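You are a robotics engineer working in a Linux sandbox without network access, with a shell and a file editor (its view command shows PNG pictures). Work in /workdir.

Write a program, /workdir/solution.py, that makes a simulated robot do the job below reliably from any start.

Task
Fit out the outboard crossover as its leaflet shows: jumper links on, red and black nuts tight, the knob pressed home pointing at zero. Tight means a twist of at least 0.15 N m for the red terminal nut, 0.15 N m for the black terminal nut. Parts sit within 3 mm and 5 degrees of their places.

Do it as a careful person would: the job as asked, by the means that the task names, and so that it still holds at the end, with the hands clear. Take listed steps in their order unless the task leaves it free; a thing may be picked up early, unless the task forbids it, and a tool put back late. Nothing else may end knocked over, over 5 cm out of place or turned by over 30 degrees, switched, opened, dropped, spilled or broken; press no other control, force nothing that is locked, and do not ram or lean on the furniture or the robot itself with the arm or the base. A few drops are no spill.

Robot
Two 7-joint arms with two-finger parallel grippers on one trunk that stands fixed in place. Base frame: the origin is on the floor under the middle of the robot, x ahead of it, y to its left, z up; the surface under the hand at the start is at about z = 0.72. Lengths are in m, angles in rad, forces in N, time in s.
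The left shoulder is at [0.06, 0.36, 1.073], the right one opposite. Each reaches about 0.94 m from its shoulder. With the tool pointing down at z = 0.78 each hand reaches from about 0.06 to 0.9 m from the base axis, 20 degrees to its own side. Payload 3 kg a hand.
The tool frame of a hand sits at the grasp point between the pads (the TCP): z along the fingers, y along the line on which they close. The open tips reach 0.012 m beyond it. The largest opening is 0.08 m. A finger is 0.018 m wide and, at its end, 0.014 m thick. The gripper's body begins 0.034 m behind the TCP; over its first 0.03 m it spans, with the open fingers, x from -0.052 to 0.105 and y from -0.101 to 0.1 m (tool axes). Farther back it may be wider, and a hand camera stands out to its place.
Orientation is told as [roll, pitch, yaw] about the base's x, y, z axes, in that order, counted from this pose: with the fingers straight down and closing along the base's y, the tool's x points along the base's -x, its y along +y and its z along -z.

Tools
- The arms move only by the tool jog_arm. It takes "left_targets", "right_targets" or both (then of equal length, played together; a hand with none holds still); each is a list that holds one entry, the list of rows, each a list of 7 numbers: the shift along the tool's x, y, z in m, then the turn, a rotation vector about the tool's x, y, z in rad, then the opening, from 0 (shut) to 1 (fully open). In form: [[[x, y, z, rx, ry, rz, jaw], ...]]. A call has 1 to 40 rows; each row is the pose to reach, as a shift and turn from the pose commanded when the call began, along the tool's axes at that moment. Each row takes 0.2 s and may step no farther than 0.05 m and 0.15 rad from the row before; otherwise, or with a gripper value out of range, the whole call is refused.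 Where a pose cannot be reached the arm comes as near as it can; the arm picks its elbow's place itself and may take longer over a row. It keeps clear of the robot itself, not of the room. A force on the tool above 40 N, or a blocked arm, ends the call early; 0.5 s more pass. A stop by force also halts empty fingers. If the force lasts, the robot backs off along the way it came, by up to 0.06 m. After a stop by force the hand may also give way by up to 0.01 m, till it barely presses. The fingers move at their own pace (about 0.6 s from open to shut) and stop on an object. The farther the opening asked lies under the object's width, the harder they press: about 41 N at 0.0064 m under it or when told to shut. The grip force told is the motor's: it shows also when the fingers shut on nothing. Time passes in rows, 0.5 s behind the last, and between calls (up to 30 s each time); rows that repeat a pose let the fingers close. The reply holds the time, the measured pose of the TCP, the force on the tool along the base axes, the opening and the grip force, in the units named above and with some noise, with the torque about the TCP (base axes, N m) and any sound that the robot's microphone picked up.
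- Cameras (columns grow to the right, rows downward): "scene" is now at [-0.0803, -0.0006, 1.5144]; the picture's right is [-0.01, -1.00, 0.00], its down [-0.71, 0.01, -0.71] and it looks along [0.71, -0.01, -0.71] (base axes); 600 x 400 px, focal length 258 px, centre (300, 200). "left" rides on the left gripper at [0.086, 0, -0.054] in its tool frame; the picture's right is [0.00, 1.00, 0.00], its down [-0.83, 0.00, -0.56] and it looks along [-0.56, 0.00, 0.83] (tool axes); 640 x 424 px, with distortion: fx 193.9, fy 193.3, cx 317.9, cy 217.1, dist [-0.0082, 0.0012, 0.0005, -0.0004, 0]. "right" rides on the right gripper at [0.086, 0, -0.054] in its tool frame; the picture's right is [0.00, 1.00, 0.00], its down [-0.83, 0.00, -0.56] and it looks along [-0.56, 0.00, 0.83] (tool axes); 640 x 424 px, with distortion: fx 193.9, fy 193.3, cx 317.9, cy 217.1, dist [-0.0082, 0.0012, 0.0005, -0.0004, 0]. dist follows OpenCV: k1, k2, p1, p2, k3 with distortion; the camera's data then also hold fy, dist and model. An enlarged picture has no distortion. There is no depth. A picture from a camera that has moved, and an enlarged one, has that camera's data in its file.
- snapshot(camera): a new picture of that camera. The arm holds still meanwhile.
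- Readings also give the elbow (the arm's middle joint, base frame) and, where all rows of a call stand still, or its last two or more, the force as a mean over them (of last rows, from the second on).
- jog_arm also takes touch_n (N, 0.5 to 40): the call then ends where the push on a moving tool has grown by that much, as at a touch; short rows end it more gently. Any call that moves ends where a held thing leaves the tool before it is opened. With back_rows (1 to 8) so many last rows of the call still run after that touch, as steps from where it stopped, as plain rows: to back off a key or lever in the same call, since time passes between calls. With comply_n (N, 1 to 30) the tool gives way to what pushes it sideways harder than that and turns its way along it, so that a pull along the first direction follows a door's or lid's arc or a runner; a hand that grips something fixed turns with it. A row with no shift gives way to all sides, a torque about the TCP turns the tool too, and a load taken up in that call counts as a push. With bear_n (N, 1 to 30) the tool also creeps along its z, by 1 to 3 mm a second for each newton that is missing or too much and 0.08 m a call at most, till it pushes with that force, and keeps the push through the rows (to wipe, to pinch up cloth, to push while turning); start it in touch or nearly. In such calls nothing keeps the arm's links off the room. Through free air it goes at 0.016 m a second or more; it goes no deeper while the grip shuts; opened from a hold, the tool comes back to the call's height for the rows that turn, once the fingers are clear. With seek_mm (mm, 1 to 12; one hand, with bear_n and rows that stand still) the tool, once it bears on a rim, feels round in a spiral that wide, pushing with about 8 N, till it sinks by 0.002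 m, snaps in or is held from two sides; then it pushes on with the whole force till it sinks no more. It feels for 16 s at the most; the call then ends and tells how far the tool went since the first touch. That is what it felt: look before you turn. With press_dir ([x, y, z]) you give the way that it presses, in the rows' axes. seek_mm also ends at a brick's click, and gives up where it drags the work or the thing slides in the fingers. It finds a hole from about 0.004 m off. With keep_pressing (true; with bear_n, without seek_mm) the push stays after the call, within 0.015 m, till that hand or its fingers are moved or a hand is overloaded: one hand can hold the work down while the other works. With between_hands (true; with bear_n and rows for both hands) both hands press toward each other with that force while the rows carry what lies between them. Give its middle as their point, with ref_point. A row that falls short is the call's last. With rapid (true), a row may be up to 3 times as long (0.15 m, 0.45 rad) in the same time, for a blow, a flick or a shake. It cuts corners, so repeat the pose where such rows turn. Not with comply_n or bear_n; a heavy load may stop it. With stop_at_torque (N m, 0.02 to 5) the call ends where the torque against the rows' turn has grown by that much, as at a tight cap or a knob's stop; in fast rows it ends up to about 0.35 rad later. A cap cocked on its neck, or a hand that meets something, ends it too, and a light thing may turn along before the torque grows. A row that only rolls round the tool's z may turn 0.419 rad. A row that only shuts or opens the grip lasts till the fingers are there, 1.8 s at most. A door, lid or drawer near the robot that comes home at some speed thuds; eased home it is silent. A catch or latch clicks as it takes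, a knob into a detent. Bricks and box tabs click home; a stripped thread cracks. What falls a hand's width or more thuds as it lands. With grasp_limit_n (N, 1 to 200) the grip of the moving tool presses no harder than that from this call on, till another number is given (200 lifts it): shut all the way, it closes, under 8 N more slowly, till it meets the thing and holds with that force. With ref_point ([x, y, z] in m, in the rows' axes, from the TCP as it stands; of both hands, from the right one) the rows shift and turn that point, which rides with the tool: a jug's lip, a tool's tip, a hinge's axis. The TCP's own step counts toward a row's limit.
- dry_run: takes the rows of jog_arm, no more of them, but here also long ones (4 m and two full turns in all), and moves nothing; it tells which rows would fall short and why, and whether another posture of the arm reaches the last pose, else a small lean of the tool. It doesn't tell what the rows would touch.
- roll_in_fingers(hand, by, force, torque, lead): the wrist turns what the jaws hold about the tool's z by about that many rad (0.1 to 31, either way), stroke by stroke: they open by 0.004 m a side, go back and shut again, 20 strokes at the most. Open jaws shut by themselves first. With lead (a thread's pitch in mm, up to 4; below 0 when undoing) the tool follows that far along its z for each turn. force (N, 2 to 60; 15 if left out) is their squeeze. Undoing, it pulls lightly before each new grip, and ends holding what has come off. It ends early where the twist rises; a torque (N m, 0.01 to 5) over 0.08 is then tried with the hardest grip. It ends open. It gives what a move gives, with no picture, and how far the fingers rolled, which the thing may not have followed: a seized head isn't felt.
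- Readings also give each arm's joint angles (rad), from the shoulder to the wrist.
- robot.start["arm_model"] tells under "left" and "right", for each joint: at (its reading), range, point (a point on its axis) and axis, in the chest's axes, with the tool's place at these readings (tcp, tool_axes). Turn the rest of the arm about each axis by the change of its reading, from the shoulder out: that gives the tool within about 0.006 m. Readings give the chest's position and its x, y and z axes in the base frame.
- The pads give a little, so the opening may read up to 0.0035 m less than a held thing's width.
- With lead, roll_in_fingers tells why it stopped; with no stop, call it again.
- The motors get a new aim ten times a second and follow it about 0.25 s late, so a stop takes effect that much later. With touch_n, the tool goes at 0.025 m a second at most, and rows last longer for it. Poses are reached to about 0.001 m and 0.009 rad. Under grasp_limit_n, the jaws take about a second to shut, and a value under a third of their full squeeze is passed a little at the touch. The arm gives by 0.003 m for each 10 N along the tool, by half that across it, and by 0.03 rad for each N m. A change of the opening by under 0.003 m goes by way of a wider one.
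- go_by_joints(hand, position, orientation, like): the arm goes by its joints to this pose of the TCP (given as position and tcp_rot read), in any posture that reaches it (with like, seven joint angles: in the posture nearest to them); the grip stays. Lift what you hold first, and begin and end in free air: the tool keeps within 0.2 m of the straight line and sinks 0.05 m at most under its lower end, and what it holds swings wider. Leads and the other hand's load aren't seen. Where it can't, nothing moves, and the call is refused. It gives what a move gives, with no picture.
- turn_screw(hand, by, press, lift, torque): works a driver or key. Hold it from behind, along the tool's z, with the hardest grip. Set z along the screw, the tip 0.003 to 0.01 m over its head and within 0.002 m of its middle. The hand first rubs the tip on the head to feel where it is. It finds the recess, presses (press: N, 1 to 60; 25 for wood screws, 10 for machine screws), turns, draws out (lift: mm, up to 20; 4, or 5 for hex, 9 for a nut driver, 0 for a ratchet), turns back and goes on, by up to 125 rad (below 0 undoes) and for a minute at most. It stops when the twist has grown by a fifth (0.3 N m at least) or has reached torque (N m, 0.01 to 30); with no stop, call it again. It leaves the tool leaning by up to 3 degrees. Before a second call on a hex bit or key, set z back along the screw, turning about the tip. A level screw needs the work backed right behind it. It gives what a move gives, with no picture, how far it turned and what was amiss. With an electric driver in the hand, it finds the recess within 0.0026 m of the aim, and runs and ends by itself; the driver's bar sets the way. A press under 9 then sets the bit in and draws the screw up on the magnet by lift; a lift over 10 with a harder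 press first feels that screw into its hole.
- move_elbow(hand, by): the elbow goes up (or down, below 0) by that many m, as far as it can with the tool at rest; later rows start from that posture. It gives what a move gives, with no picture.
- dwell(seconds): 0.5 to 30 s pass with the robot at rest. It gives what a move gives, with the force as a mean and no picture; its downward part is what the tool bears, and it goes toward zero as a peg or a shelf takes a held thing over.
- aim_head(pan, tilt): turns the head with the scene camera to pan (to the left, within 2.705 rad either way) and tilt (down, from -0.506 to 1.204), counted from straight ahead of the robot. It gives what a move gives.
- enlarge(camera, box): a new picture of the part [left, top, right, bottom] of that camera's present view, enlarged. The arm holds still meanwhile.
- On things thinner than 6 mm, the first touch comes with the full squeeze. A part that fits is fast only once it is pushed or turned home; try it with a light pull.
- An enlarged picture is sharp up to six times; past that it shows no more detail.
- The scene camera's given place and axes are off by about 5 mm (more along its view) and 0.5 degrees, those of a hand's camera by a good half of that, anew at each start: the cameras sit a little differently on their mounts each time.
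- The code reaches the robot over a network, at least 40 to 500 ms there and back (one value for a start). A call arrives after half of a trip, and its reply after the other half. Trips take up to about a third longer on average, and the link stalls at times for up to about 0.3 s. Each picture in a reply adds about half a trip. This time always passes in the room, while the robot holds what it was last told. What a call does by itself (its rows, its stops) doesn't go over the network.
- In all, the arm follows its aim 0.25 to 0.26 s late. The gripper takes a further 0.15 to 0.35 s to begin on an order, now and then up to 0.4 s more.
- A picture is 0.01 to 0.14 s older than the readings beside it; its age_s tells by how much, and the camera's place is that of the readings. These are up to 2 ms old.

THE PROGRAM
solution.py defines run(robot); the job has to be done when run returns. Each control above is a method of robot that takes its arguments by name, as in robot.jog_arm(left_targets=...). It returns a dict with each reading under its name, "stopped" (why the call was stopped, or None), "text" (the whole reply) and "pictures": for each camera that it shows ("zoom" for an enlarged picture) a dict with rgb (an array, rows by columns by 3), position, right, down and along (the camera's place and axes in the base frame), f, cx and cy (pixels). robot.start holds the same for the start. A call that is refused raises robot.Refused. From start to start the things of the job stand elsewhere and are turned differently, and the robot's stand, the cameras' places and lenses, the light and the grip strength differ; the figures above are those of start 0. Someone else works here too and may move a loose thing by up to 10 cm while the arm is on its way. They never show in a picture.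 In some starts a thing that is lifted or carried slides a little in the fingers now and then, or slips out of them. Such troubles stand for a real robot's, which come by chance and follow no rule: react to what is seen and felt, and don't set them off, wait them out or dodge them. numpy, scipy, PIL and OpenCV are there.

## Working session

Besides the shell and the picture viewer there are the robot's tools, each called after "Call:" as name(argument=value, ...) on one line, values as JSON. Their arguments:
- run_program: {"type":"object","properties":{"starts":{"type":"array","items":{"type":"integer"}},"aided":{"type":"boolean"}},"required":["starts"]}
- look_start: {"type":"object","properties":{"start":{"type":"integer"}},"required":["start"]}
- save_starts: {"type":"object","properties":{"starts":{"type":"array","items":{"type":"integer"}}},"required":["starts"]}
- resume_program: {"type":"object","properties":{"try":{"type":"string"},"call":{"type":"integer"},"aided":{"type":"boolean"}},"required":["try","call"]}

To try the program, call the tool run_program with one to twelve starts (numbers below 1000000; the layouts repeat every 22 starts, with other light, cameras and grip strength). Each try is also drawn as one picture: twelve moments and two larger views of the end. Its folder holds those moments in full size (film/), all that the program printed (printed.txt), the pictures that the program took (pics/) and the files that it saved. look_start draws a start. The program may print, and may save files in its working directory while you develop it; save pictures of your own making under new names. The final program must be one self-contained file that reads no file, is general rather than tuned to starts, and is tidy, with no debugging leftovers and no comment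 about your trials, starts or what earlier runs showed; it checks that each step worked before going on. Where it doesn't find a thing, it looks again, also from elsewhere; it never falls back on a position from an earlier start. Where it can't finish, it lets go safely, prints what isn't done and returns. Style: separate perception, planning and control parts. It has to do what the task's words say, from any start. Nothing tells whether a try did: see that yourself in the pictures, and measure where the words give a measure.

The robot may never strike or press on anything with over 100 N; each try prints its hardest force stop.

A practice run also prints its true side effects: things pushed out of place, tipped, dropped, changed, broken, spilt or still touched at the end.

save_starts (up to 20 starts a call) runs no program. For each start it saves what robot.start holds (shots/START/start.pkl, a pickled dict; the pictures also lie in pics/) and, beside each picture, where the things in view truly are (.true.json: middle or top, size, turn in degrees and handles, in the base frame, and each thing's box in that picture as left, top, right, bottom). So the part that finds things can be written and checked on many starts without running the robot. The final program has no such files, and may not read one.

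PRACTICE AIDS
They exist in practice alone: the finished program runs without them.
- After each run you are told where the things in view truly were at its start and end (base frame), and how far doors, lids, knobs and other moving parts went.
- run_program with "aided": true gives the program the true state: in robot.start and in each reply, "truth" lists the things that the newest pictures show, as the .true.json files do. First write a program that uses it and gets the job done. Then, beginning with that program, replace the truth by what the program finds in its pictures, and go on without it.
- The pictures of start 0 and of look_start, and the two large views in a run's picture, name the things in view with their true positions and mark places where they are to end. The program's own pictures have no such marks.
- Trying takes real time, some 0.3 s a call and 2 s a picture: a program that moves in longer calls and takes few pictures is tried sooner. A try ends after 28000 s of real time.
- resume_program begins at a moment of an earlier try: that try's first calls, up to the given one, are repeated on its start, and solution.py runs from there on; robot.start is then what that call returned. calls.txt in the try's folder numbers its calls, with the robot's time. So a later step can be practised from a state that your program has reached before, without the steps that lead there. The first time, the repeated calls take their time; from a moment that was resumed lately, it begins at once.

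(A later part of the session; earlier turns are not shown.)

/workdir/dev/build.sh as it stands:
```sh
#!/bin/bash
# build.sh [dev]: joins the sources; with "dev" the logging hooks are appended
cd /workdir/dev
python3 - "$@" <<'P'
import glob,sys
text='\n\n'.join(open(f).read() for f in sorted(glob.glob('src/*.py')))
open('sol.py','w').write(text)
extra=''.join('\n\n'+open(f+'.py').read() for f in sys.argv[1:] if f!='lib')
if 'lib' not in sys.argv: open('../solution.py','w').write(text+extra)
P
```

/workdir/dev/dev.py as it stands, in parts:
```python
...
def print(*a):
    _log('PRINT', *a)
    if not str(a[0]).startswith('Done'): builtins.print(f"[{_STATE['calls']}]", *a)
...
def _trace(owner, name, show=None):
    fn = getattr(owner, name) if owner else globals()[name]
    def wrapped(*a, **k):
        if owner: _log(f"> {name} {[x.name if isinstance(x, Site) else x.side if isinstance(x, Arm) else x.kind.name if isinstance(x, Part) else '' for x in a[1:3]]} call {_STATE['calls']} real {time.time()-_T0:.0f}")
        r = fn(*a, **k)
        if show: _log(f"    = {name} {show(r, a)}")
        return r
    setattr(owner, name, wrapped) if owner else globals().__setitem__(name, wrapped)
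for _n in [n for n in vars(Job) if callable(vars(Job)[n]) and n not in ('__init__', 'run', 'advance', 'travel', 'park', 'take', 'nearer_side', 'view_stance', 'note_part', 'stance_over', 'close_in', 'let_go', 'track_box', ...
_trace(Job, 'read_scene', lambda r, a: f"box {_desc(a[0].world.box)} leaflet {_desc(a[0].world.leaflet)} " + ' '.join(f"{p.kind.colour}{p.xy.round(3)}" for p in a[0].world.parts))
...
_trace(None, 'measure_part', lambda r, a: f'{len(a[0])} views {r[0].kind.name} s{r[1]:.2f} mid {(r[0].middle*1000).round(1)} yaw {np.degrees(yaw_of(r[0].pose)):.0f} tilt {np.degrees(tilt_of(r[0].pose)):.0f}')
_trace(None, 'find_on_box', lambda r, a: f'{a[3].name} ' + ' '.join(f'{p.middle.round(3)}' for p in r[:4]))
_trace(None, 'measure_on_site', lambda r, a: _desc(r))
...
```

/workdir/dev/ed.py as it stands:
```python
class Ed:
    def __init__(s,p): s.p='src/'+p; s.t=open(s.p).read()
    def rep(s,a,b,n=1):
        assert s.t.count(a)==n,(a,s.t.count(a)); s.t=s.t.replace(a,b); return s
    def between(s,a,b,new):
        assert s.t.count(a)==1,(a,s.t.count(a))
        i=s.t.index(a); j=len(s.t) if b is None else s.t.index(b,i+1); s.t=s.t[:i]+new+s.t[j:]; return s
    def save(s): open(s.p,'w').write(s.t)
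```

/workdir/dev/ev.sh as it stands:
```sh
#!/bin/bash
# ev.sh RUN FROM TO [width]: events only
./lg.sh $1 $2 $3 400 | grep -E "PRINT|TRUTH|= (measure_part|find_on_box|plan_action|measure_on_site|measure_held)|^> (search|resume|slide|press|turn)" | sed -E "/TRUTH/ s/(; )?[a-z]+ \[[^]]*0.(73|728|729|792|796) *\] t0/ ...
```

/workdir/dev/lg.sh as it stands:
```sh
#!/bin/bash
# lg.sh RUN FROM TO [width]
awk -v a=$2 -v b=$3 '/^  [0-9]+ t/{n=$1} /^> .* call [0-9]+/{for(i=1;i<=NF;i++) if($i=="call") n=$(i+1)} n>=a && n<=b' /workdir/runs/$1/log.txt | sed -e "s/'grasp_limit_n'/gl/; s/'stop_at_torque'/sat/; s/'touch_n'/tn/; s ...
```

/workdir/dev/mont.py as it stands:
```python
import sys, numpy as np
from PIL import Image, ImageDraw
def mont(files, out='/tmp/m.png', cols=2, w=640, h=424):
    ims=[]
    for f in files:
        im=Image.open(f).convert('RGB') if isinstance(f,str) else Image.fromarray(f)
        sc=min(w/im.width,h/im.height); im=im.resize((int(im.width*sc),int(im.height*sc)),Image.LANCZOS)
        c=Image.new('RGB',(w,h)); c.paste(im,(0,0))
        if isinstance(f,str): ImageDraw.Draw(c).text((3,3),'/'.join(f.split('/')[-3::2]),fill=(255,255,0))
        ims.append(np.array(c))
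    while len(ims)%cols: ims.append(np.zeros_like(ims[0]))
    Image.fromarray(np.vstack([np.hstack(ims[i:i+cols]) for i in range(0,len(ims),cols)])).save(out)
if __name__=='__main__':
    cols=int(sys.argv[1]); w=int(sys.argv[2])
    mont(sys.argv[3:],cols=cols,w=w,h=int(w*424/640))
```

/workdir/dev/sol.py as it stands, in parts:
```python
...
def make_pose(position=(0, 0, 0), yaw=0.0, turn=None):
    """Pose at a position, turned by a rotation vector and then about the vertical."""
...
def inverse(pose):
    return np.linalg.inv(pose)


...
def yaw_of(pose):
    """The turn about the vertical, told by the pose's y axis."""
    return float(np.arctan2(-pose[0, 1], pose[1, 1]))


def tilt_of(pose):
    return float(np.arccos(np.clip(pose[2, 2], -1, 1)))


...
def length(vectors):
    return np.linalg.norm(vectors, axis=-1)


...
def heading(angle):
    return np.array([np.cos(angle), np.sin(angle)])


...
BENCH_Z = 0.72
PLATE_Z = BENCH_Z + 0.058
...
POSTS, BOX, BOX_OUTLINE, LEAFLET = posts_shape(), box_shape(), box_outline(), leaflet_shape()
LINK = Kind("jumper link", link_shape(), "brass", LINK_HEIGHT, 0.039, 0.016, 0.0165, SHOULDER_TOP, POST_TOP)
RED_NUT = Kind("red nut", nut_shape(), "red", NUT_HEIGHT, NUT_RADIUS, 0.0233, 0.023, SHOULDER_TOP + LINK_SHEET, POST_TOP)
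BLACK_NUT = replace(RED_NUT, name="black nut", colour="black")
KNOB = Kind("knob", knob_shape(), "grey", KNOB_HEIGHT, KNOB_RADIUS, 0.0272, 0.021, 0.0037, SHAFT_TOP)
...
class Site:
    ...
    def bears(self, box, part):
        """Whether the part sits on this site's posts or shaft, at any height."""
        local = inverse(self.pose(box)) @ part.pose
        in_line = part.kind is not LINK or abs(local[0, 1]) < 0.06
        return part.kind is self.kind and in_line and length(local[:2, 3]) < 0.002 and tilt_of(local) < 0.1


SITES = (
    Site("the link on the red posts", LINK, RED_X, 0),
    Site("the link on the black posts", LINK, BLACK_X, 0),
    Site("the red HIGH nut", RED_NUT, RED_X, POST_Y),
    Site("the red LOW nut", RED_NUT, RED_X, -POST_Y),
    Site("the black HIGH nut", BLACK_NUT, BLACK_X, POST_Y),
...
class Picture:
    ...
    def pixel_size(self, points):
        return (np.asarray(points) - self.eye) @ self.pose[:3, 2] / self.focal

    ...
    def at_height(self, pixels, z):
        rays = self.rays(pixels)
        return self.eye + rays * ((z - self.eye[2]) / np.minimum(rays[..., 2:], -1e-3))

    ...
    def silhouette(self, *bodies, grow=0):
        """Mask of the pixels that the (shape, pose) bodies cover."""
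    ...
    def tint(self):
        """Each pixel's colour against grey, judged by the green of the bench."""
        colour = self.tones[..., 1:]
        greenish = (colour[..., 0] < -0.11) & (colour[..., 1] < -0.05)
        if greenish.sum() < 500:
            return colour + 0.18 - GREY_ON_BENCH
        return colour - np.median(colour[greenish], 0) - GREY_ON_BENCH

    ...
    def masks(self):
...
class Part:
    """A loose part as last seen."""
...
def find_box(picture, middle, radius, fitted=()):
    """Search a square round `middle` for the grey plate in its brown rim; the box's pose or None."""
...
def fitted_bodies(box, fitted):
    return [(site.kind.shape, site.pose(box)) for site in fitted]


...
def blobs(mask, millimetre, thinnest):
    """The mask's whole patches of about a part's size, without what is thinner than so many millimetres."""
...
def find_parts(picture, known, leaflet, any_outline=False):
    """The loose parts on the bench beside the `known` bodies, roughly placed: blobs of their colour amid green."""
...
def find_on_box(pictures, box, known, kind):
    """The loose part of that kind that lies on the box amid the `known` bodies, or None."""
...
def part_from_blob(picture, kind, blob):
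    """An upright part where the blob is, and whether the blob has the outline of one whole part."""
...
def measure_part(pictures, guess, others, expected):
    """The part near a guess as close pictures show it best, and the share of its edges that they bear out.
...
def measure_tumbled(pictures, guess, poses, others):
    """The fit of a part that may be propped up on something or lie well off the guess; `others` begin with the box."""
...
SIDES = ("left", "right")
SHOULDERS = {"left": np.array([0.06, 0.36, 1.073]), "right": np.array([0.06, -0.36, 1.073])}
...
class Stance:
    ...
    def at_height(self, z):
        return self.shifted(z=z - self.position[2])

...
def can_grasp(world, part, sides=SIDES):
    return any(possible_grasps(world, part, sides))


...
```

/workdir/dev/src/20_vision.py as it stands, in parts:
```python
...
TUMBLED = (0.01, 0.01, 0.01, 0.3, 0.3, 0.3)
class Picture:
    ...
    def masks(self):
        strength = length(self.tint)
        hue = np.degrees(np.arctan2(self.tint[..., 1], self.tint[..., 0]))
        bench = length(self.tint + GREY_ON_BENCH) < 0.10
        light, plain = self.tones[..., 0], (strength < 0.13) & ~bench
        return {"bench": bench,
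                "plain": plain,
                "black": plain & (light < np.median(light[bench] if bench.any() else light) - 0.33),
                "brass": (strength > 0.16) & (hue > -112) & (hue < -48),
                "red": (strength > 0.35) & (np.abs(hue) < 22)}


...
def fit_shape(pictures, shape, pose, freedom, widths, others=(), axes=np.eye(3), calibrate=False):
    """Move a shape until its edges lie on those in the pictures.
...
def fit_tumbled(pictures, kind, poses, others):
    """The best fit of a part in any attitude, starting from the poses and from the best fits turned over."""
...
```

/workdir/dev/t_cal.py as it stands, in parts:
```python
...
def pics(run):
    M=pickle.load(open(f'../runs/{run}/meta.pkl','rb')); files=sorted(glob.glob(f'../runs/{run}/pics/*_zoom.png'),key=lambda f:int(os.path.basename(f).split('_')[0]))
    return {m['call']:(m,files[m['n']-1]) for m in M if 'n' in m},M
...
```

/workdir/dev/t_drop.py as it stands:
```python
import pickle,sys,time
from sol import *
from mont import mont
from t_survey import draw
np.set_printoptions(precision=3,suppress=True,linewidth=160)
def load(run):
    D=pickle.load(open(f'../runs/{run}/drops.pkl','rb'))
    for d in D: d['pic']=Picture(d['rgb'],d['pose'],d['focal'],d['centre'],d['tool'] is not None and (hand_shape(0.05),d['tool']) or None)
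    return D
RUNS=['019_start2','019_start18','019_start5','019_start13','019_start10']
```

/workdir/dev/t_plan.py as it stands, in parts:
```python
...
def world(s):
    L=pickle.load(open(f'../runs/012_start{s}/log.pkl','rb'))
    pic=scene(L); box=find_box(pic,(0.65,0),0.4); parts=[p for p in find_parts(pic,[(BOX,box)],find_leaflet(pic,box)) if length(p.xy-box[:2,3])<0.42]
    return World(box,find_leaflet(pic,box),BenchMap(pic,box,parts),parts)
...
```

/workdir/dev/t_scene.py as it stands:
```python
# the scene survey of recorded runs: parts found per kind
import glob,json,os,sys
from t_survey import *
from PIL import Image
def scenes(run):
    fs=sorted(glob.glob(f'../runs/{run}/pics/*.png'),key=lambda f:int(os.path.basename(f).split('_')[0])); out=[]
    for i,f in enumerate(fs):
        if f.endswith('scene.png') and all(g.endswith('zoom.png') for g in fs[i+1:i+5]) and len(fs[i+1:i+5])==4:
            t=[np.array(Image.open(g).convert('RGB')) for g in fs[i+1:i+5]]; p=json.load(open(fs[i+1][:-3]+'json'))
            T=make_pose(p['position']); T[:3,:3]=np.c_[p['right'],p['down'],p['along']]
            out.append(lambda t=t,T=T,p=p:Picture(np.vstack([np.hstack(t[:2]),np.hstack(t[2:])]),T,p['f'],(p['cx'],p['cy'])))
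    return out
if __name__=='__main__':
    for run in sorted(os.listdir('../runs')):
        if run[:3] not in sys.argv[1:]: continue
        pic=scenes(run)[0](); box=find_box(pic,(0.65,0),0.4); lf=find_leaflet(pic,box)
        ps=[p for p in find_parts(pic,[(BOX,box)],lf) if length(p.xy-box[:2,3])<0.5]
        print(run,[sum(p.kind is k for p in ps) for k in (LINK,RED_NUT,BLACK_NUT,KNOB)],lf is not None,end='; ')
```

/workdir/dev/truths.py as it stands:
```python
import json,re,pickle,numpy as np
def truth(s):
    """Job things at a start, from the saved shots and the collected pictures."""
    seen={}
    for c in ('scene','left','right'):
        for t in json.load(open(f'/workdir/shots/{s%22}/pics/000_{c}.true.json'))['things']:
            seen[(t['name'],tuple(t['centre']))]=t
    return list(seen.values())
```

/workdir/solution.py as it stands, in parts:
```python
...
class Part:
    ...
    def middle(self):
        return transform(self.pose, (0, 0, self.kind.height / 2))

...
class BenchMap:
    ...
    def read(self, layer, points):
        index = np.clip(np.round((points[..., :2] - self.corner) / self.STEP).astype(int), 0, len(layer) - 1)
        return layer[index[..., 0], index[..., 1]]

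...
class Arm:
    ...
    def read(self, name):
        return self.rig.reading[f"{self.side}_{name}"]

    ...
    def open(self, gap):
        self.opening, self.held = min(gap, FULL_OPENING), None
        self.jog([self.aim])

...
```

View /tmp/m.png

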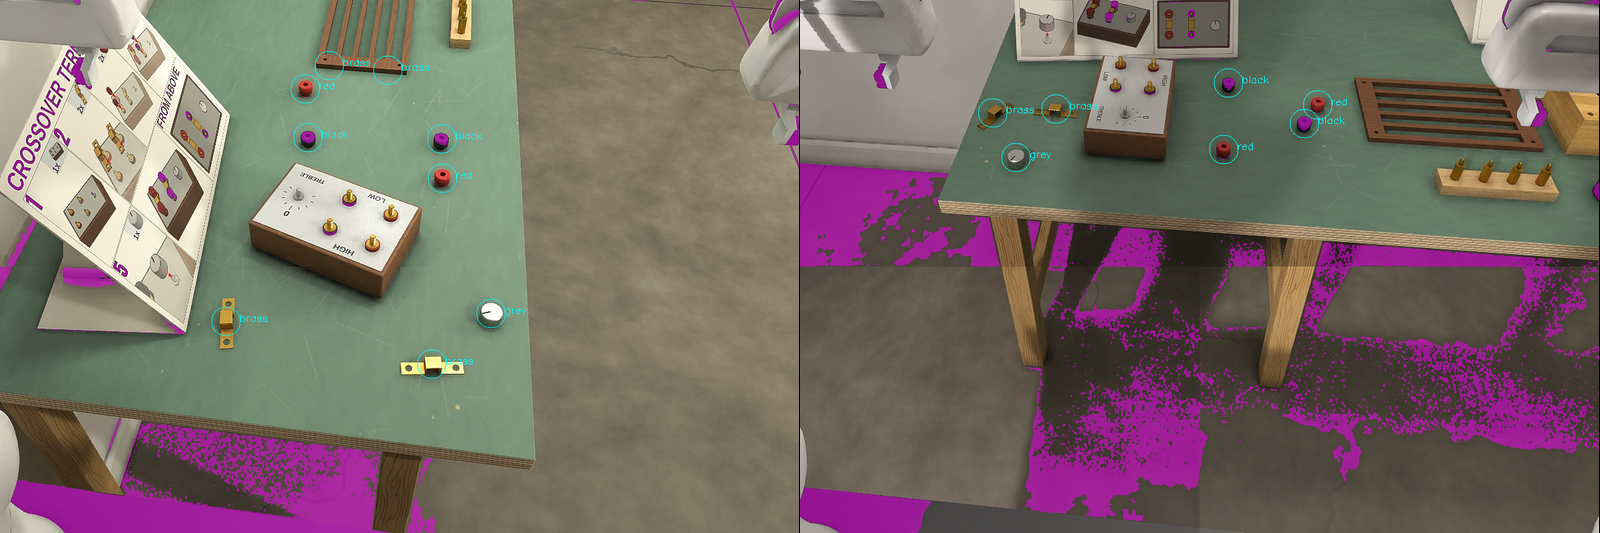

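```bash
cd /workdir/dev; python3 - <<'E'
from t_scene import *
from t_plan import world
from truths import truth
W=world(3); W.parts=[]; W.leaflet=None
for kind in (LINK,RED_NUT,KNOB):
  for yaw in ((0,0.8,1.57) if kind is LINK else (0,)):
    d=0.8
    while can_grasp(W,Part(kind,make_pose((0.06+d*np.cos(0.3),-0.36+d*np.sin(0.3),BENCH_Z),0.3+yaw)),['right']): d+=0.002
    print(kind.name,yaw,round(d,3),end='; ')
print()
ds=[]
for s in range(20):
    for t in truth(s):
        if any(w in t['name'] for w in('link','nut','knob')):
            c=np.array(t['centre'][:2]); ds.append((round(min(length(c-SHOULDERS[k][:2]) for k in SIDES),3),s,t['name'].split()[0]))
print(sorted(ds)[-14:])
# hue of true and false brass blobs
for run in ('014_start7','020_start7','020_start0','020_start1','020_start14','020_start10','021_start13','021_start17','021_start9','021_start8','014_start4'):
    pic=scenes(run)[0](); box=find_box(pic,(0.65,0),0.4); mm=0.001/pic.pixel_size(pic.at_height(pic.size/2,BENCH_Z)); o=[]
    for b in blobs(pic.masks['brass']&~pic.silhouette((BOX,box),grow=2),mm,2):
        p,w=part_from_blob(pic,LINK,b)
        if any(length(p.xy-q.xy)<0.002 for q in find_parts(pic,[(BOX,box)],None)) and length(p.xy-box[:2,3])<0.5:
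            t=np.median(pic.tint[b>0],0); o.append(f"{length(t):.2f}/{np.degrees(np.arctan2(t[1],t[0])):.0f}")
    print(run,o,end=' ')
E
```

```text
jumper link 0 0.886; jumper link 0.8 0.864; jumper link 1.57 0.884; red nut 0 0.886; knob 0 0.886; 
[(np.float64(0.806), 5, 'jumper'), (np.float64(0.808), 0, 'black'), (np.float64(0.808), 12, 'jumper'), (np.float64(0.812), 19, 'black'), (np.float64(0.818), 15, 'red'), (np.float64(0.827), 1, 'red'), (np.float64(0.828), 13, 'red'), (np.float64(0.83), 7, 'red'), (np.float64(0.831), 18, 'jumper'), (np.float64(0.835), 11, 'jumper'), (np.float64(0.836), 17, 'black'), (np.float64(0.843), 12, 'black'), (np.float64(0.866), 14, 'red'), (np.float64(0.876), 3, 'black')]
014_start7 ['0.37/-52', '0.36/-52', '0.76/-75', '0.37/-91'] 020_start7 ['0.76/-75', '0.37/-91'] 020_start0 ['0.71/-70', '0.69/-72'] 020_start1 ['0.71/-72', '0.70/-73'] 020_start14 ['0.62/-75', '0.64/-73'] 020_start10 ['0.69/-73', '0.70/-72'] 021_start13 ['0.71/-75', '0.68/-75'] 021_start17 ['0.69/-75', '0.59/-91'] 021_start9 ['0.61/-73', '0.68/-72'] 021_start8 ['0.68/-72', '0.70/-71'] 014_start4 ['0.68/-73', '0.72/-72'] 
```

```bash
cd /workdir/dev; sed -i 's/(hue > -112) & (hue < -48)/(hue > -112) \& (hue < -57)/' src/20_vision.py; ./build.sh lib; python3 t_scene.py 013 014 018 020 021 | tr ';' '\n' | grep -v "2, 2, 2, 1"; cat > t_stray.py <<'E'
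from t_cal import *
def setup(run,calls,nfit):
    P,M=pics(run); ps=[pic(*P[c]) for c in calls]
    box=[m for m in M if m.get('fit')=='box' and m['call'] and m['call']<=calls[0] and m['support']>0.55][-1]['pose']
    return ps,box,[(BOX,box),*fitted_bodies(box,SITES[:nfit])]
def stray(run,calls,nfit,kinds):
    ps,box,known=setup(run,calls,nfit)
    for kind in kinds:
        t0=time.time(); p=find_on_box(ps,box,known,kind)
        print(run,calls,kind.name,p and (p.middle,round(np.degrees(tilt_of(p.pose))),[s.name for s in SITES if s.bears(box,p)]),f"{time.time()-t0:.1f}s")
if __name__=='__main__':
    stray('021_start2',(632,635,638),4,(BLACK_NUT,RED_NUT,KNOB))
    stray('021_start2',(544,547,550),3,(BLACK_NUT,RED_NUT,LINK))
    stray('021_start13',(83,86,89),0,(LINK,RED_NUT,BLACK_NUT,KNOB))
    stray('021_start9',(53,56,59),0,(LINK,KNOB))
    K={'jumper link':LINK,'red terminal nut':RED_NUT,'black terminal nut':BLACK_NUT,'treble knob':KNOB}
    rng=np.random.default_rng(1); n=0
    for r in RUNS:
        c=[d for d in load(r) if d['tag']=='close']
        for a,b in zip(c[::2],c[1::2]):
            t=a['truth']; kind=K[t['name']]; z=PLATE_Z if t['centre'][2]>PLATE_Z else BENCH_Z; n+=1
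            g=Part(kind,make_pose((*(t['centre'][:2]+0.017*heading(rng.uniform(0,7))),z),rng.uniform(0,7)))
            t0=time.time(); p,s=measure_part([a['pic'],b['pic']],g,[(BOX,a['box'])],g); tl=np.degrees(tilt_of(p.pose)); e=length(p.middle-t['centre'])
            if abs(tl-t.get('tilt',0))>15 or p.kind is not kind or e>0.003: print(n,kind.colour,t.get('tilt',0),z,'|',p.kind.colour,f"s{s:.2f} t{tl:.0f} e{e*1000:.1f} {time.time()-t0:.1f}s")
E
python3 t_stray.py
```

```text
 
021_start2 (632, 635, 638) black nut (array([ 0.669, -0.044,  0.807]), 48, []) 2.6s
021_start2 (632, 635, 638) red nut None 2.2s
021_start2 (632, 635, 638) knob None 32.7s
021_start2 (544, 547, 550) black nut None 2.4s
021_start2 (544, 547, 550) red nut (array([ 0.718, -0.084,  0.788]), 1, []) 2.9s
021_start2 (544, 547, 550) jumper link None 3.7s
021_start13 (83, 86, 89) jumper link (array([0.551, 0.075, 0.785]), 1, []) 3.2s
021_start13 (83, 86, 89) red nut None 2.2s
021_start13 (83, 86, 89) black nut None 2.1s
021_start13 (83, 86, 89) knob None 33.9s
021_start9 (53, 56, 59) jumper link None 3.2s
021_start9 (53, 56, 59) knob None 32.3s
17 red 90 0.72 | red s0.86 t0 e23.6 1.4s
21 grey 180 0.72 | black s0.37 t52 e25.7 5.2s
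34 brass 0 0.72 | brass s0.86 t0 e56.8 5.9s
```

```bash
cd /workdir/dev; python3 - <<'E'
from ed import Ed
e=Ed('20_vision.py')
e.between('def fit_tumbled(','def turned_to_pointer','''def fit_tumbled(pictures, kind, poses, others):
    """The best fit of a part in any attitude, starting from the poses, then from the best fits tipped and turned over."""
    pivot, random, fits = make_pose((0, 0, 0.64 * kind.height)), np.random.default_rng(0), []
    for _ in range(4):
        fits += [fit_shape(pictures, kind.shape, pose, TUMBLED, (0.003, 0.002, 0.0015, 0.001, 0.0007, 0.0005), others)
                 for pose in poses]
        fits.sort(key=lambda fit: -fit.evidence)
        middles = [fit.pose @ pivot @ make_pose(turn=random.normal((0, flip, 0), 0.003 / kind.radius))
                   for fit, flip in product(fits[:2], (0, 0, np.pi, np.pi))]
        poses = [middle @ inverse(pivot) for middle in (*middles, make_pose(middles[0][:3, 3], yaw_of(middles[0])))]
    return fits[0]


''')
e.save()
E
./build.sh lib; cat > t_tumble.py <<'E'
from t_stray import *
stray('021_start2',(632,635,638),4,(BLACK_NUT,))
K={'jumper link':LINK,'red terminal nut':RED_NUT,'black terminal nut':BLACK_NUT,'treble knob':KNOB}
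rng=np.random.default_rng(1); n=0
for r in RUNS:
    c=[d for d in load(r) if d['tag']=='close']
    for a,b in zip(c[::2],c[1::2]):
        t=a['truth']; kind=K[t['name']]; z=PLATE_Z if t['centre'][2]>PLATE_Z else BENCH_Z; n+=1
        if kind is KNOB: continue
        g=Part(kind,make_pose((*(t['centre'][:2]+0.008*heading(rng.uniform(0,7))),z),rng.uniform(0,7)))
        t0=time.time(); f=measure_tumbled([a['pic'],b['pic']],g,[],[(BOX,a['box'])]); p=Part(kind,f.pose); tl=np.degrees(tilt_of(p.pose)); e=length(p.middle-t['centre'])
        if abs(tl-t.get('tilt',0))>8 or e>0.002: print(n,kind.colour,t.get('tilt',0),z,'|',f"s{f.support:.2f} t{tl:.0f} e{e*1000:.1f} {time.time()-t0:.1f}s")
E
python3 t_tumble.py
```

```text
021_start2 (632, 635, 638) black nut (array([ 0.668, -0.044,  0.803]), 1, ['the black HIGH nut']) 5.7s
26 black 90 0.72 | s0.50 t153 e2.1 2.5s
31 red 180 0.72 | s0.77 t0 e4.7 2.3s
34 brass 0 0.72 | s0.90 t0 e56.8 3.6s
```

```bash
cd /workdir/dev; python3 - <<'E'
s=open('dev.py').read()
s=s.replace("""_trace(None, 'find_on_box', lambda r, a: f'{a[3].name} ' + ' '.join(f'{p.middle.round(3)}' for p in r[:4]))""","""_trace(None, 'find_on_box', lambda r, a: f'{a[3].name} ' + (f'{r.middle.round(3)} tilt {np.degrees(tilt_of(r.pose)):.0f}' if r else 'None'))""")
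s=s.replace("'note_finds',","'note_finds', 'note_stray',")
open('dev.py','w').write(s)
E
./build.sh dev; python3 -c "import ast;ast.parse(open('../solution.py').read())"
```

```text
(no output)
```

Call:
run_program(starts=[0,4,12,15,16,19])

```text
start 0: the program ran to its end; ended at 1054 s after 475 calls; force stops 0; side effects: none; picture: runs/022_start0/film.png
truly, at the start (base frame, m): outboard crossover middle [0.811, 0.126, 0.759], turned -70.0 degrees; jumper link middle [0.621, 0.168, 0.728], turned -125.0 degrees; jumper link middle [0.799, 0.29, 0.728], turned 100.0 degrees; red terminal nut middle [0.686, -0.155, 0.73], turned 112.0 degrees; red terminal nut middle [0.753, -0.029, 0.73], turned 115.0 degrees; black terminal nut middle [0.809, -0.056, 0.73], turned -109.0 degrees; black terminal nut middle [0.652, -0.076, 0.73], turned 40.0 degrees; treble knob middle [0.592, 0.248, 0.729], turned 66.0 degrees; grille peg middle [0.63, -0.407, 0.755], turned -90.0 degrees; grille peg middle [0.63, -0.449, 0.755], turned -90.0 degrees; grille peg middle [0.63, -0.491, 0.755], turned -90.0 degrees; peg block middle [0.63, -0.47, 0.73], turned -90.0 degrees; slatted grille middle [0.8, -0.435, 0.725], turned -90.0 degrees; grille peg middle [0.63, -0.533, 0.755], turned -90.0 degrees
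truly, at the end (base frame, m): outboard crossover middle [0.767, 0.142, 0.759], turned -58.0 degrees; jumper link middle [0.73, 0.2, 0.792], turned -58.0 degrees; jumper link middle [0.764, 0.147, 0.792], turned 122.0 degrees; red terminal nut middle [0.706, 0.185, 0.796], turned 112.0 degrees; red terminal nut middle [0.756, 0.215, 0.796], turned 100.0 degrees; black terminal nut middle [0.739, 0.132, 0.796], turned -124.0 degrees; black terminal nut middle [0.788, 0.163, 0.796], turned 29.0 degrees; treble knob middle [0.795, 0.089, 0.791], turned -58.0 degrees
[475] All parts are fitted.

start 4: the program ran to its end; ended at 873 s after 461 calls; force stops 0; side effects: none; picture: runs/022_start4/film.png
truly, at the start (base frame, m): outboard crossover middle [0.781, 0.011, 0.759], turned -163.0 degrees; jumper link middle [0.839, 0.169, 0.728], turned -26.0 degrees; jumper link middle [0.737, 0.222, 0.728], turned 103.0 degrees; red terminal nut middle [0.651, -0.132, 0.73], turned 168.0 degrees; red terminal nut middle [0.608, -0.28, 0.73], turned 78.0 degrees; black terminal nut middle [0.82, -0.129, 0.73], turned -136.0 degrees; black terminal nut middle [0.703, -0.245, 0.73], turned 105.0 degrees; treble knob middle [0.606, 0.087, 0.729], turned -57.0 degrees; grille peg middle [0.63, -0.507, 0.755], turned -90.0 degrees
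truly, at the end (base frame, m): outboard crossover middle [0.689, -0.019, 0.759], turned -154.0 degrees; jumper link middle [0.751, 0.012, 0.792], turned 25.0 degrees; jumper link middle [0.696, -0.016, 0.792], turned 25.0 degrees; red terminal nut middle [0.738, 0.037, 0.796], turned -171.0 degrees; red terminal nut middle [0.763, -0.015, 0.796], turned 147.0 degrees; black terminal nut middle [0.682, 0.01, 0.796], turned -142.0 degrees; black terminal nut middle [0.707, -0.042, 0.796], turned 175.0 degrees; treble knob middle [0.634, -0.041, 0.791], turned -154.0 degrees
[78] Trying again: the fingers stopped at 0 mm instead of 23 mm.
[461] All parts are fitted.

start 12: the program ran to its end; ended at 1000 s after 505 calls; force stops 0; side effects: none; picture: runs/022_start12/film.png
truly, at the start (base frame, m): outboard crossover middle [0.787, 0.046, 0.759], turned 114.0 degrees; jumper link middle [0.757, 0.273, 0.728], turned 129.0 degrees; jumper link middle [0.864, 0.284, 0.728], turned 134.0 degrees; red terminal nut middle [0.734, -0.107, 0.73], turned 87.0 degrees; red terminal nut middle [0.798, -0.175, 0.73], turned 107.0 degrees; black terminal nut middle [0.869, -0.122, 0.73], turned -57.0 degrees; black terminal nut middle [0.637, -0.097, 0.73], turned -105.0 degrees; treble knob middle [0.64, 0.19, 0.729], turned 76.0 degrees; grille peg middle [0.63, -0.407, 0.755], turned -90.0 degrees; grille peg middle [0.63, -0.449, 0.755], turned -90.0 degrees
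truly, at the end (base frame, m): outboard crossover middle [0.709, 0.051, 0.759], turned 106.0 degrees; jumper link middle [0.71, 0.046, 0.792], turned 106.0 degrees; jumper link middle [0.729, -0.013, 0.792], turned 106.0 degrees; red terminal nut middle [0.756, -0.006, 0.796], turned 166.0 degrees; red terminal nut middle [0.701, -0.022, 0.796], turned 179.0 degrees; black terminal nut middle [0.739, 0.054, 0.796], turned -73.0 degrees; black terminal nut middle [0.683, 0.037, 0.796], turned -105.0 degrees; treble knob middle [0.696, 0.11, 0.791], turned 106.0 degrees
[89] Trying again: the jumper link slipped out of the fingers.
[238] Trying again: the fingers stopped at 0 mm instead of 23 mm.
[505] All parts are fitted.

start 15: the program ran to its end; ended at 855 s after 455 calls; force stops 0; side effects: none; picture: runs/022_start15/film.png
truly, at the start (base frame, m): outboard crossover middle [0.775, 0.009, 0.759], turned 174.0 degrees; jumper link middle [0.836, 0.149, 0.728], turned 41.0 degrees; jumper link middle [0.75, 0.248, 0.728], turned 125.0 degrees; red terminal nut middle [0.647, -0.138, 0.73], turned -114.0 degrees; red terminal nut middle [0.87, -0.246, 0.73], turned 133.0 degrees; black terminal nut middle [0.787, -0.182, 0.73], turned 71.0 degrees; black terminal nut middle [0.783, -0.115, 0.73], turned 111.0 degrees; treble knob middle [0.653, 0.201, 0.729], turned -81.0 degrees; grille peg middle [0.63, -0.457, 0.755], turned -90.0 degrees; grille peg middle [0.63, -0.499, 0.755], turned -90.0 degrees; grille peg middle [0.63, -0.541, 0.755], turned -90.0 degrees; peg block middle [0.63, -0.52, 0.73], turned -90.0 degrees; grille peg middle [0.63, -0.583, 0.755], turned -90.0 degrees; slatted grille middle [0.8, -0.485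, 0.725], turned -90.0 degrees
truly, at the end (base frame, m): outboard crossover middle [0.692, 0.016, 0.759], turned 169.0 degrees; jumper link middle [0.759, 0.004, 0.792], turned -11.0 degrees; jumper link middle [0.698, 0.015, 0.792], turned 169.0 degrees; red terminal nut middle [0.753, -0.025, 0.796], turned -82.0 degrees; red terminal nut middle [0.764, 0.032, 0.796], turned 118.0 degrees; black terminal nut middle [0.692, -0.013, 0.796], turned 149.0 degrees; black terminal nut middle [0.704, 0.044, 0.796], turned -132.0 degrees; treble knob middle [0.634, 0.032, 0.791], turned 169.0 degrees
[56] Trying again: the fingers stopped at 0 mm instead of 16 mm.
[455] All parts are fitted.

start 16: the program ran to its end; ended at 1699 s after 917 calls; force stops 0; side effects: none; picture: runs/022_start16/film.png
truly, at the start (base frame, m): outboard crossover middle [0.738, -0.017, 0.759], turned -178.0 degrees; jumper link middle [0.732, 0.114, 0.728], turned 175.0 degrees; jumper link middle [0.749, 0.225, 0.728], turned -80.0 degrees; red terminal nut middle [0.599, -0.186, 0.73], turned -110.0 degrees; red terminal nut middle [0.779, -0.236, 0.73], turned 67.0 degrees; black terminal nut middle [0.816, -0.146, 0.73], turned 76.0 degrees; black terminal nut middle [0.705, -0.236, 0.73], turned -27.0 degrees; treble knob middle [0.623, 0.091, 0.729], turned 132.0 degrees; grille peg middle [0.63, -0.457, 0.755], turned -90.0 degrees; grille peg middle [0.63, -0.499, 0.755], turned -90.0 degrees; grille peg middle [0.63, -0.541, 0.755], turned -90.0 degrees; peg block middle [0.63, -0.52, 0.73], turned -90.0 degrees; grille peg middle [0.63, -0.583, 0.755], turned -90.0 degrees; slatted grille middle [0.8, -0.485, 0.725], turned -90.0 degrees
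truly, at the end (base frame, m): outboard crossover middle [0.673, -0.016, 0.759], turned 180.0 degrees; jumper link middle [0.742, -0.017, 0.792], turned 179.0 degrees; jumper link middle [0.679, -0.016, 0.792], turned 180.0 degrees; red terminal nut middle [0.741, -0.046, 0.796], turned -81.0 degrees; red terminal nut middle [0.741, 0.012, 0.796], turned 130.0 degrees; black terminal nut middle [0.679, 0.013, 0.796], turned 163.0 degrees; black terminal nut middle [0.679, -0.045, 0.796], turned 47.0 degrees; treble knob middle [0.613, -0.012, 0.791], turned 179.0 degrees
[191] Trying again: the red nut slipped out of the fingers.
[237] Trying again: the fingers met something on the way down.
[273] Trying again: the fingers met something on the way down.
[308] Trying again: the fingers met something on the way down.
[346] Trying again: the fingers met something on the way down.
[378] Trying again: the fingers met something on the way down.
[412] Trying again: the fingers met something on the way down.
[442] Trying again: the fingers met something on the way down.
[476] Trying again: the fingers met something on the way down.
[508] Trying again: the fingers met something on the way down.
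[540] Trying again: the fingers met something on the way down.
[583] Trying again: the red nut is caught on the box.
[917] All parts are fitted.

start 19: the program ran to its end; ended at 795 s after 430 calls; force stops 0; side effects: none; picture: runs/022_start19/film.png
truly, at the start (base frame, m): outboard crossover middle [0.761, 0.049, 0.759], turned -169.0 degrees; jumper link middle [0.838, 0.223, 0.728], turned -108.0 degrees; jumper link middle [0.627, 0.208, 0.728], turned 103.0 degrees; red terminal nut middle [0.732, -0.14, 0.73], turned 62.0 degrees; red terminal nut middle [0.838, -0.259, 0.73], turned 164.0 degrees; black terminal nut middle [0.847, -0.162, 0.73], turned 102.0 degrees; black terminal nut middle [0.637, -0.132, 0.73], turned 2.0 degrees; treble knob middle [0.728, 0.191, 0.729], turned 114.0 degrees; grille peg middle [0.63, -0.457, 0.755], turned -90.0 degrees; grille peg middle [0.63, -0.499, 0.755], turned -90.0 degrees
truly, at the end (base frame, m): outboard crossover middle [0.659, 0.026, 0.759], turned -169.0 degrees; jumper link middle [0.726, 0.04, 0.792], turned -169.0 degrees; jumper link middle [0.665, 0.026, 0.792], turned 11.0 degrees; red terminal nut middle [0.732, 0.01, 0.796], turned 132.0 degrees; red terminal nut middle [0.72, 0.067, 0.796], turned -51.0 degrees; black terminal nut middle [0.66, 0.055, 0.796], turned -174.0 degrees; black terminal nut middle [0.671, -0.002, 0.796], turned -6.0 degrees; treble knob middle [0.6, 0.018, 0.791], turned -169.0 degrees
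[430] All parts are fitted.
```

```bash
cd /workdir/dev; ./ev.sh 022_start16 185 660 200 | cut -c1-190 | head -70; ./lg.sh 022_start16 228 240 200 | grep -v "^ fit\|^ ="
```

```text
PRINT the red nut slipped out of the fingers.
> search_parts [] call 201 real 256
 = find_on_box red nut None
> resume ['the red LOW nut'] call 214 real 269
 = on_site None
 = plan_action right red nut the red LOW nut goal None at [ 0.7688 -0.1944 0.743 ] y0.31 l0 w0.0233 play0.016
 = part 1 views red nut s0.95 mid [ 764.9 -194.5 732.8] yaw 129 tilt 47
 = part 2 views red nut s0.94 mid [ 765.2 -194.4 732.4] yaw 130 tilt 47
 = plan_action right red nut None goal (([ 0.7626, -0.1912, 0.7376]), (-0.88), (0.37203930980194405)) at [ 0.7626 -0.1912 0.7391] y-0.88 l-0.45 w0.0233 play0.016
PRINT the fingers met something on the way down.
> search_parts [] call 248 real 297
 = find_on_box red nut None
 = plan_action right red nut the red LOW nut goal None at [ 0.7687 -0.1944 0.743 ] y0.32 l0 w0.0233 play0.016
 = part 1 views red nut s0.95 mid [ 765. -194.3 732.8] yaw 129 tilt 47
 = part 2 views red nut s0.94 mid [ 765.2 -194.2 732.4] yaw 130 tilt 47
 = plan_action right red nut None goal (([ 0.7626, -0.191 , 0.7376]), (-0.88), (0.3689291651084112)) at [ 0.7626 -0.191 0.7391] y-0.88 l-0.45 w0.0233 play0.016
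PRINT the fingers met something on the way down.
> search_parts [] call 286 real 331
 = find_on_box red nut None
 = plan_action right red nut the red LOW nut goal None at [ 0.7688 -0.1944 0.743 ] y0.32 l0 w0.0233 play0.016
 = part 1 views red nut s0.95 mid [ 764.8 -194.3 732.8] yaw 130 tilt 47
 = part 2 views red nut s0.93 mid [ 765.1 -194.2 732.2] yaw 129 tilt 47
 = plan_action right red nut None goal (([ 0.7625, -0.1911, 0.7376]), (-0.88), (0.3693930120073365)) at [ 0.7625 -0.1911 0.7389] y-0.88 l-0.45 w0.0233 play0.016
PRINT the fingers met something on the way down.
> search_parts [] call 321 real 369
 = find_on_box red nut None
 = plan_action right red nut the red LOW nut goal None at [ 0.7687 -0.1939 0.743 ] y0.06 l0 w0.0233 play0.016
 = part 1 views red nut s0.96 mid [ 765. -194.6 733.1] yaw 130 tilt 47
 = part 2 views red nut s0.95 mid [ 765.2 -194.6 732.6] yaw 129 tilt 47
 = plan_action right red nut None goal (([ 0.7626, -0.1914, 0.7376]), (-0.88), (0.37063007947731047)) at [ 0.7626 -0.1914 0.7394] y-0.88 l-0.45 w0.0233 play0.016
PRINT the fingers met something on the way down.
> search_parts [] call 355 real 410
 = find_on_box red nut None
 = plan_action right red nut the red LOW nut goal None at [ 0.7688 -0.194 0.743 ] y0.07 l0 w0.0233 play0.016
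 = part 1 views red nut s0.95 mid [ 764.7 -194.3 733.1] yaw 130 tilt 47
 = part 2 views red nut s0.93 mid [ 765. -194.3 732.2] yaw 130 tilt 47
 = plan_action right red nut None goal (([ 0.7624, -0.1911, 0.7376]), (-0.88), (0.3682391039587108)) at [ 0.7624 -0.1911 0.739 ] y-0.88 l-0.45 w0.0233 play0.016
PRINT the fingers met something on the way down.
> search_parts [] call 389 real 451
 = find_on_box red nut [0.74 0.005 0.789] tilt 56
 = plan_action right red nut the red LOW nut goal None at [ 0.7688 -0.1939 0.743 ] y0.06 l0 w0.0233 play0.016
 = part 1 views red nut s0.95 mid [ 764.8 -194.5 733.1] yaw 129 tilt 47
 = part 2 views red nut s0.94 mid [ 765.3 -194.4 732.3] yaw 130 tilt 47
 = plan_action right red nut None goal (([ 0.7627, -0.1913, 0.7376]), (-0.88), (0.37063716510818706)) at [ 0.7627 -0.1913 0.7391] y-0.88 l-0.45 w0.0233 play0.016
PRINT the fingers met something on the way down.
> search_parts [] call 421 real 500
 = find_on_box red nut None
 = plan_action right red nut the red LOW nut goal None at [ 0.7688 -0.1944 0.743 ] y0.32 l0 w0.0233 play0.016
 = part 1 views red nut s0.95 mid [ 764.9 -194.5 732.8] yaw 130 tilt 47
 = part 2 views red nut s0.94 mid [ 765.1 -194.3 732.5] yaw 129 tilt 47
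 = plan_action right red nut None goal (([ 0.7625, -0.1912, 0.7376]), (-0.88), (0.37222334441448596)) at [ 0.7625 -0.1912 0.7392] y-0.88 l-0.45 w0.0233 play0.016
PRINT the fingers met something on the way down.
> search_parts [] call 455 real 552
 = find_on_box red nut None
 = plan_action right red nut the red LOW nut goal None at [ 0.7688 -0.1944 0.743 ] y0.32 l0 w0.0233 play0.016
 = part 1 views red nut s0.94 mid [ 765. -194.3 732.8] yaw 129 tilt 47
 = part 2 views red nut s0.93 mid [ 765.3 -194.2 732.2] yaw 130 tilt 47
 = plan_action right red nut None goal (([ 0.7627, -0.191 , 0.7376]), (-0.88), (0.3699385490437142)) at [ 0.7627 -0.191 0.739 ] y-0.88 l-0.45 w0.0233 play0.016
PRINT the fingers met something on the way down.
> search_parts [] call 487 real 603
 = find_on_box red nut None
 = plan_action right red nut the red LOW nut goal None at [ 0.7688 -0.1944 0.743 ] y0.32 l0 w0.0233 play0.016
 = part 1 views red nut s0.95 mid [ 764.7 -194.4 732.9] yaw 129 tilt 47
 = part 2 views red nut s0.94 mid [ 765.1 -194.2 732.2] yaw 130 tilt 47
 = plan_action right red nut None goal (([ 0.7625, -0.1911, 0.7376]), (-0.88), (0.3711945500417612)) at [ 0.7625 -0.1911 0.7389] y-0.88 l-0.45 w0.0233 play0.016
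PRINT the fingers met something on the way down.
> search_parts [] call 517 real 651
 = find_on_box red nut [ 0.746 -0.031 0.787] tilt 42
 = plan_action right red nut the red LOW nut goal None at [ 0.7688 -0.1944 0.743 ] y0.32 l0 w0.0233 play0.016
 = part 1 views red nut s0.95 mid [ 764.8 -194.5 732.6] yaw 129 tilt 47
 228 t401 r n0 GO p[ 768.4 -194.7 1064.8] y0.31 l0.00 q0.0 gap79.8 g0 F[0.1, 0.5, -0.3] T0.02 
 229 t404 r n8 p[ 767.3 -192.7 839.5] y0.31 l-0.00 q0.0 gap79.8 g0 F[0.4, -0.5, 0.2] T-0.03 
 232 t408 r n6 p[ 768.6 -193.7 838.1] y1.91 l0.00 q0.3 gap79.8 g0 F[-0.1, 0.5, -0.4] T0.0 
> move_part ['right', ''] call 234 real 287
> pick_up ['right', 'red nut'] call 234 real 287
 235 t413 r n0 GO p[ 768.7 -194.5 838.6] y1.91 l-0.00 q0.0 gap79.8 g0 F[0.4, 0.3, 0.1] T-0.03 
 236 t420 r n30 p[ 753.1 -179.6 767.3] y-0.88 l-0.45 q-0.7 gap39.1 g0 F[0.0, -0.4, -0.2] T-0.03 
 237 t422 r n9 {tn: 5.0} p[ 754. -180.7 766.3] y-0.88 l-0.45 q-0.7 gap39.1 g0 F[-0.5, 0.1, 0.7] T0.03 STOP 2 the force on the tool changed by as much as was asked; the commanded pose now lies on the r
PRINT Trying again: the fingers met something on the way down.
> recover [] call 237 real 290
 238 t423 r n1 p[ 754.1 -180.4 766.5] y-0.88 l-0.45 q-0.7 gap48.7 g0 F[-0.3, 0.1, 0.4] T0.0 
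 239 t424 r n3 p[ 753. -180.8 838.8] y-0.88 l-0.45 q-0.7 gap48.7 g0 F[0.2, -0.1, -0.7] T-0.03 
> survey [] call 239 real 291
 240 t427 r n12 p[ 756.2 -182.5 1062.5] y-0.88 l0.00 q-0.6 gap48.7 g0 F[-0.8, -1.7, 0.1] T0.03 
```

```bash
cd /workdir/dev; ./ev.sh 022_start16 540 660 200 | cut -c1-170 | head -30; python3 - <<'E'
from t_cal import *
from mont import mont
import glob
P,M=pics('022_start16'); print([c for c in sorted(P) if 385<c<402 or 550<c<590])
fs=sorted(glob.glob('../runs/022_start16/film/*')); print(fs)
mont([fs[3],fs[4],fs[5],fs[6]],cols=2,w=640,h=424)
E
```

```text
PRINT the fingers met something on the way down.
> search_parts [] call 552 real 698
 = find_on_box red nut [ 0.743 -0.029 0.79 ] tilt 10
 = plan_action right red nut None goal (([ 0.7431, -0.1492, 0.7392]), (1.48), 0.0) at [ 0.7431 -0.0292 0.7984] y1.48 l0 w0.0233 play0.016
 = part 1 views red nut s0.29 mid [731.2 -41.8 790.4] yaw -24 tilt 48
 = part 2 views red nut s0.89 mid [743.4 -40.3 780.8] yaw -128 tilt 20
 = plan_action right red nut None goal (([ 0.7282, -0.161 , 0.7443]), (1.16), 0.0) at [ 0.7432 -0.041 0.793 ] y1.16 l0 w0.0233 play0.016
PRINT the red nut is caught on the box.
> search_parts [] call 594 real 762
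 = find_on_box red nut None
 = plan_action right red nut the red LOW nut goal None at [ 0.7688 -0.1944 0.743 ] y0.06 l0 w0.0233 play0.016
 = part 1 views red nut s0.95 mid [ 764.7 -194.4 733.1] yaw 129 tilt 47
 = part 2 views red nut s0.92 mid [ 765.2 -194.2 732.3] yaw 130 tilt 47
 = plan_action right red nut None goal (([ 0.7643, -0.2081, 0.74 ]), (-0.88), 0.0) at [ 0.7643 -0.1931 0.7396] y-0.88 l0 w0.0233 play0.016
 = plan_action right red nut None goal (([ 0.7473, -0.2057, 0.7387]), (-0.87), (0.75)) at [ 0.7623 -0.2057 0.7377] y-0.87 l-0.45 w0.0233 play0.016
 = part 1 views red nut s0.94 mid [ 765. -208.1 732.4] yaw 134 tilt 52
 = part 2 views red nut s0.94 mid [ 765. -208. 732.4] yaw 134 tilt 52
 = plan_action right red nut None goal (([ 0.762 , -0.205 , 0.7374]), (-0.8), (0.45896154090026126)) at [ 0.762 -0.205 0.739] y-0.80 l-0.45 w0.0233 play0.016
 = plan_action right red nut the red LOW nut goal None at [ 0.7602 -0.2031 0.743 ] y0.25 l0 w0.0233 play0.016
 = part 1 views red nut s0.91 mid [ 759.2 -202.9 730. ] yaw -0 tilt 0
 = plan_action right red nut the red LOW nut goal None at [ 0.7592 -0.2029 0.743 ] y0.26 l0 w0.0233 play0.016
 = held [ 0.2 -0.1 23.3] yaw 15.0 tilt 0.2 from [ 0. 0. 23.] yaw 15.0 tilt 0.0
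[393, 396, 399, 558, 563, 566, 569, 573, 576]
['../runs/022_start16/film/00_0s.png', '../runs/022_start16/film/01_46s.png', '../runs/022_start16/film/02_124s.png', '../runs/022_start16/film/03_195s.png', '../runs/022_start16/film/04_364s.png', '../runs/022_start16/film/05_530s.png', '../runs/022_start16/film/06_688s.png', '../runs/022_start16/film/07_812s.png', '../runs/022_start16/film/08_994s.png', '../runs/022_start16/film/09_1193s.png', '../runs/022_start16/film/10_1554s.png', '../runs/022_start16/film/11_1699s.png']
```

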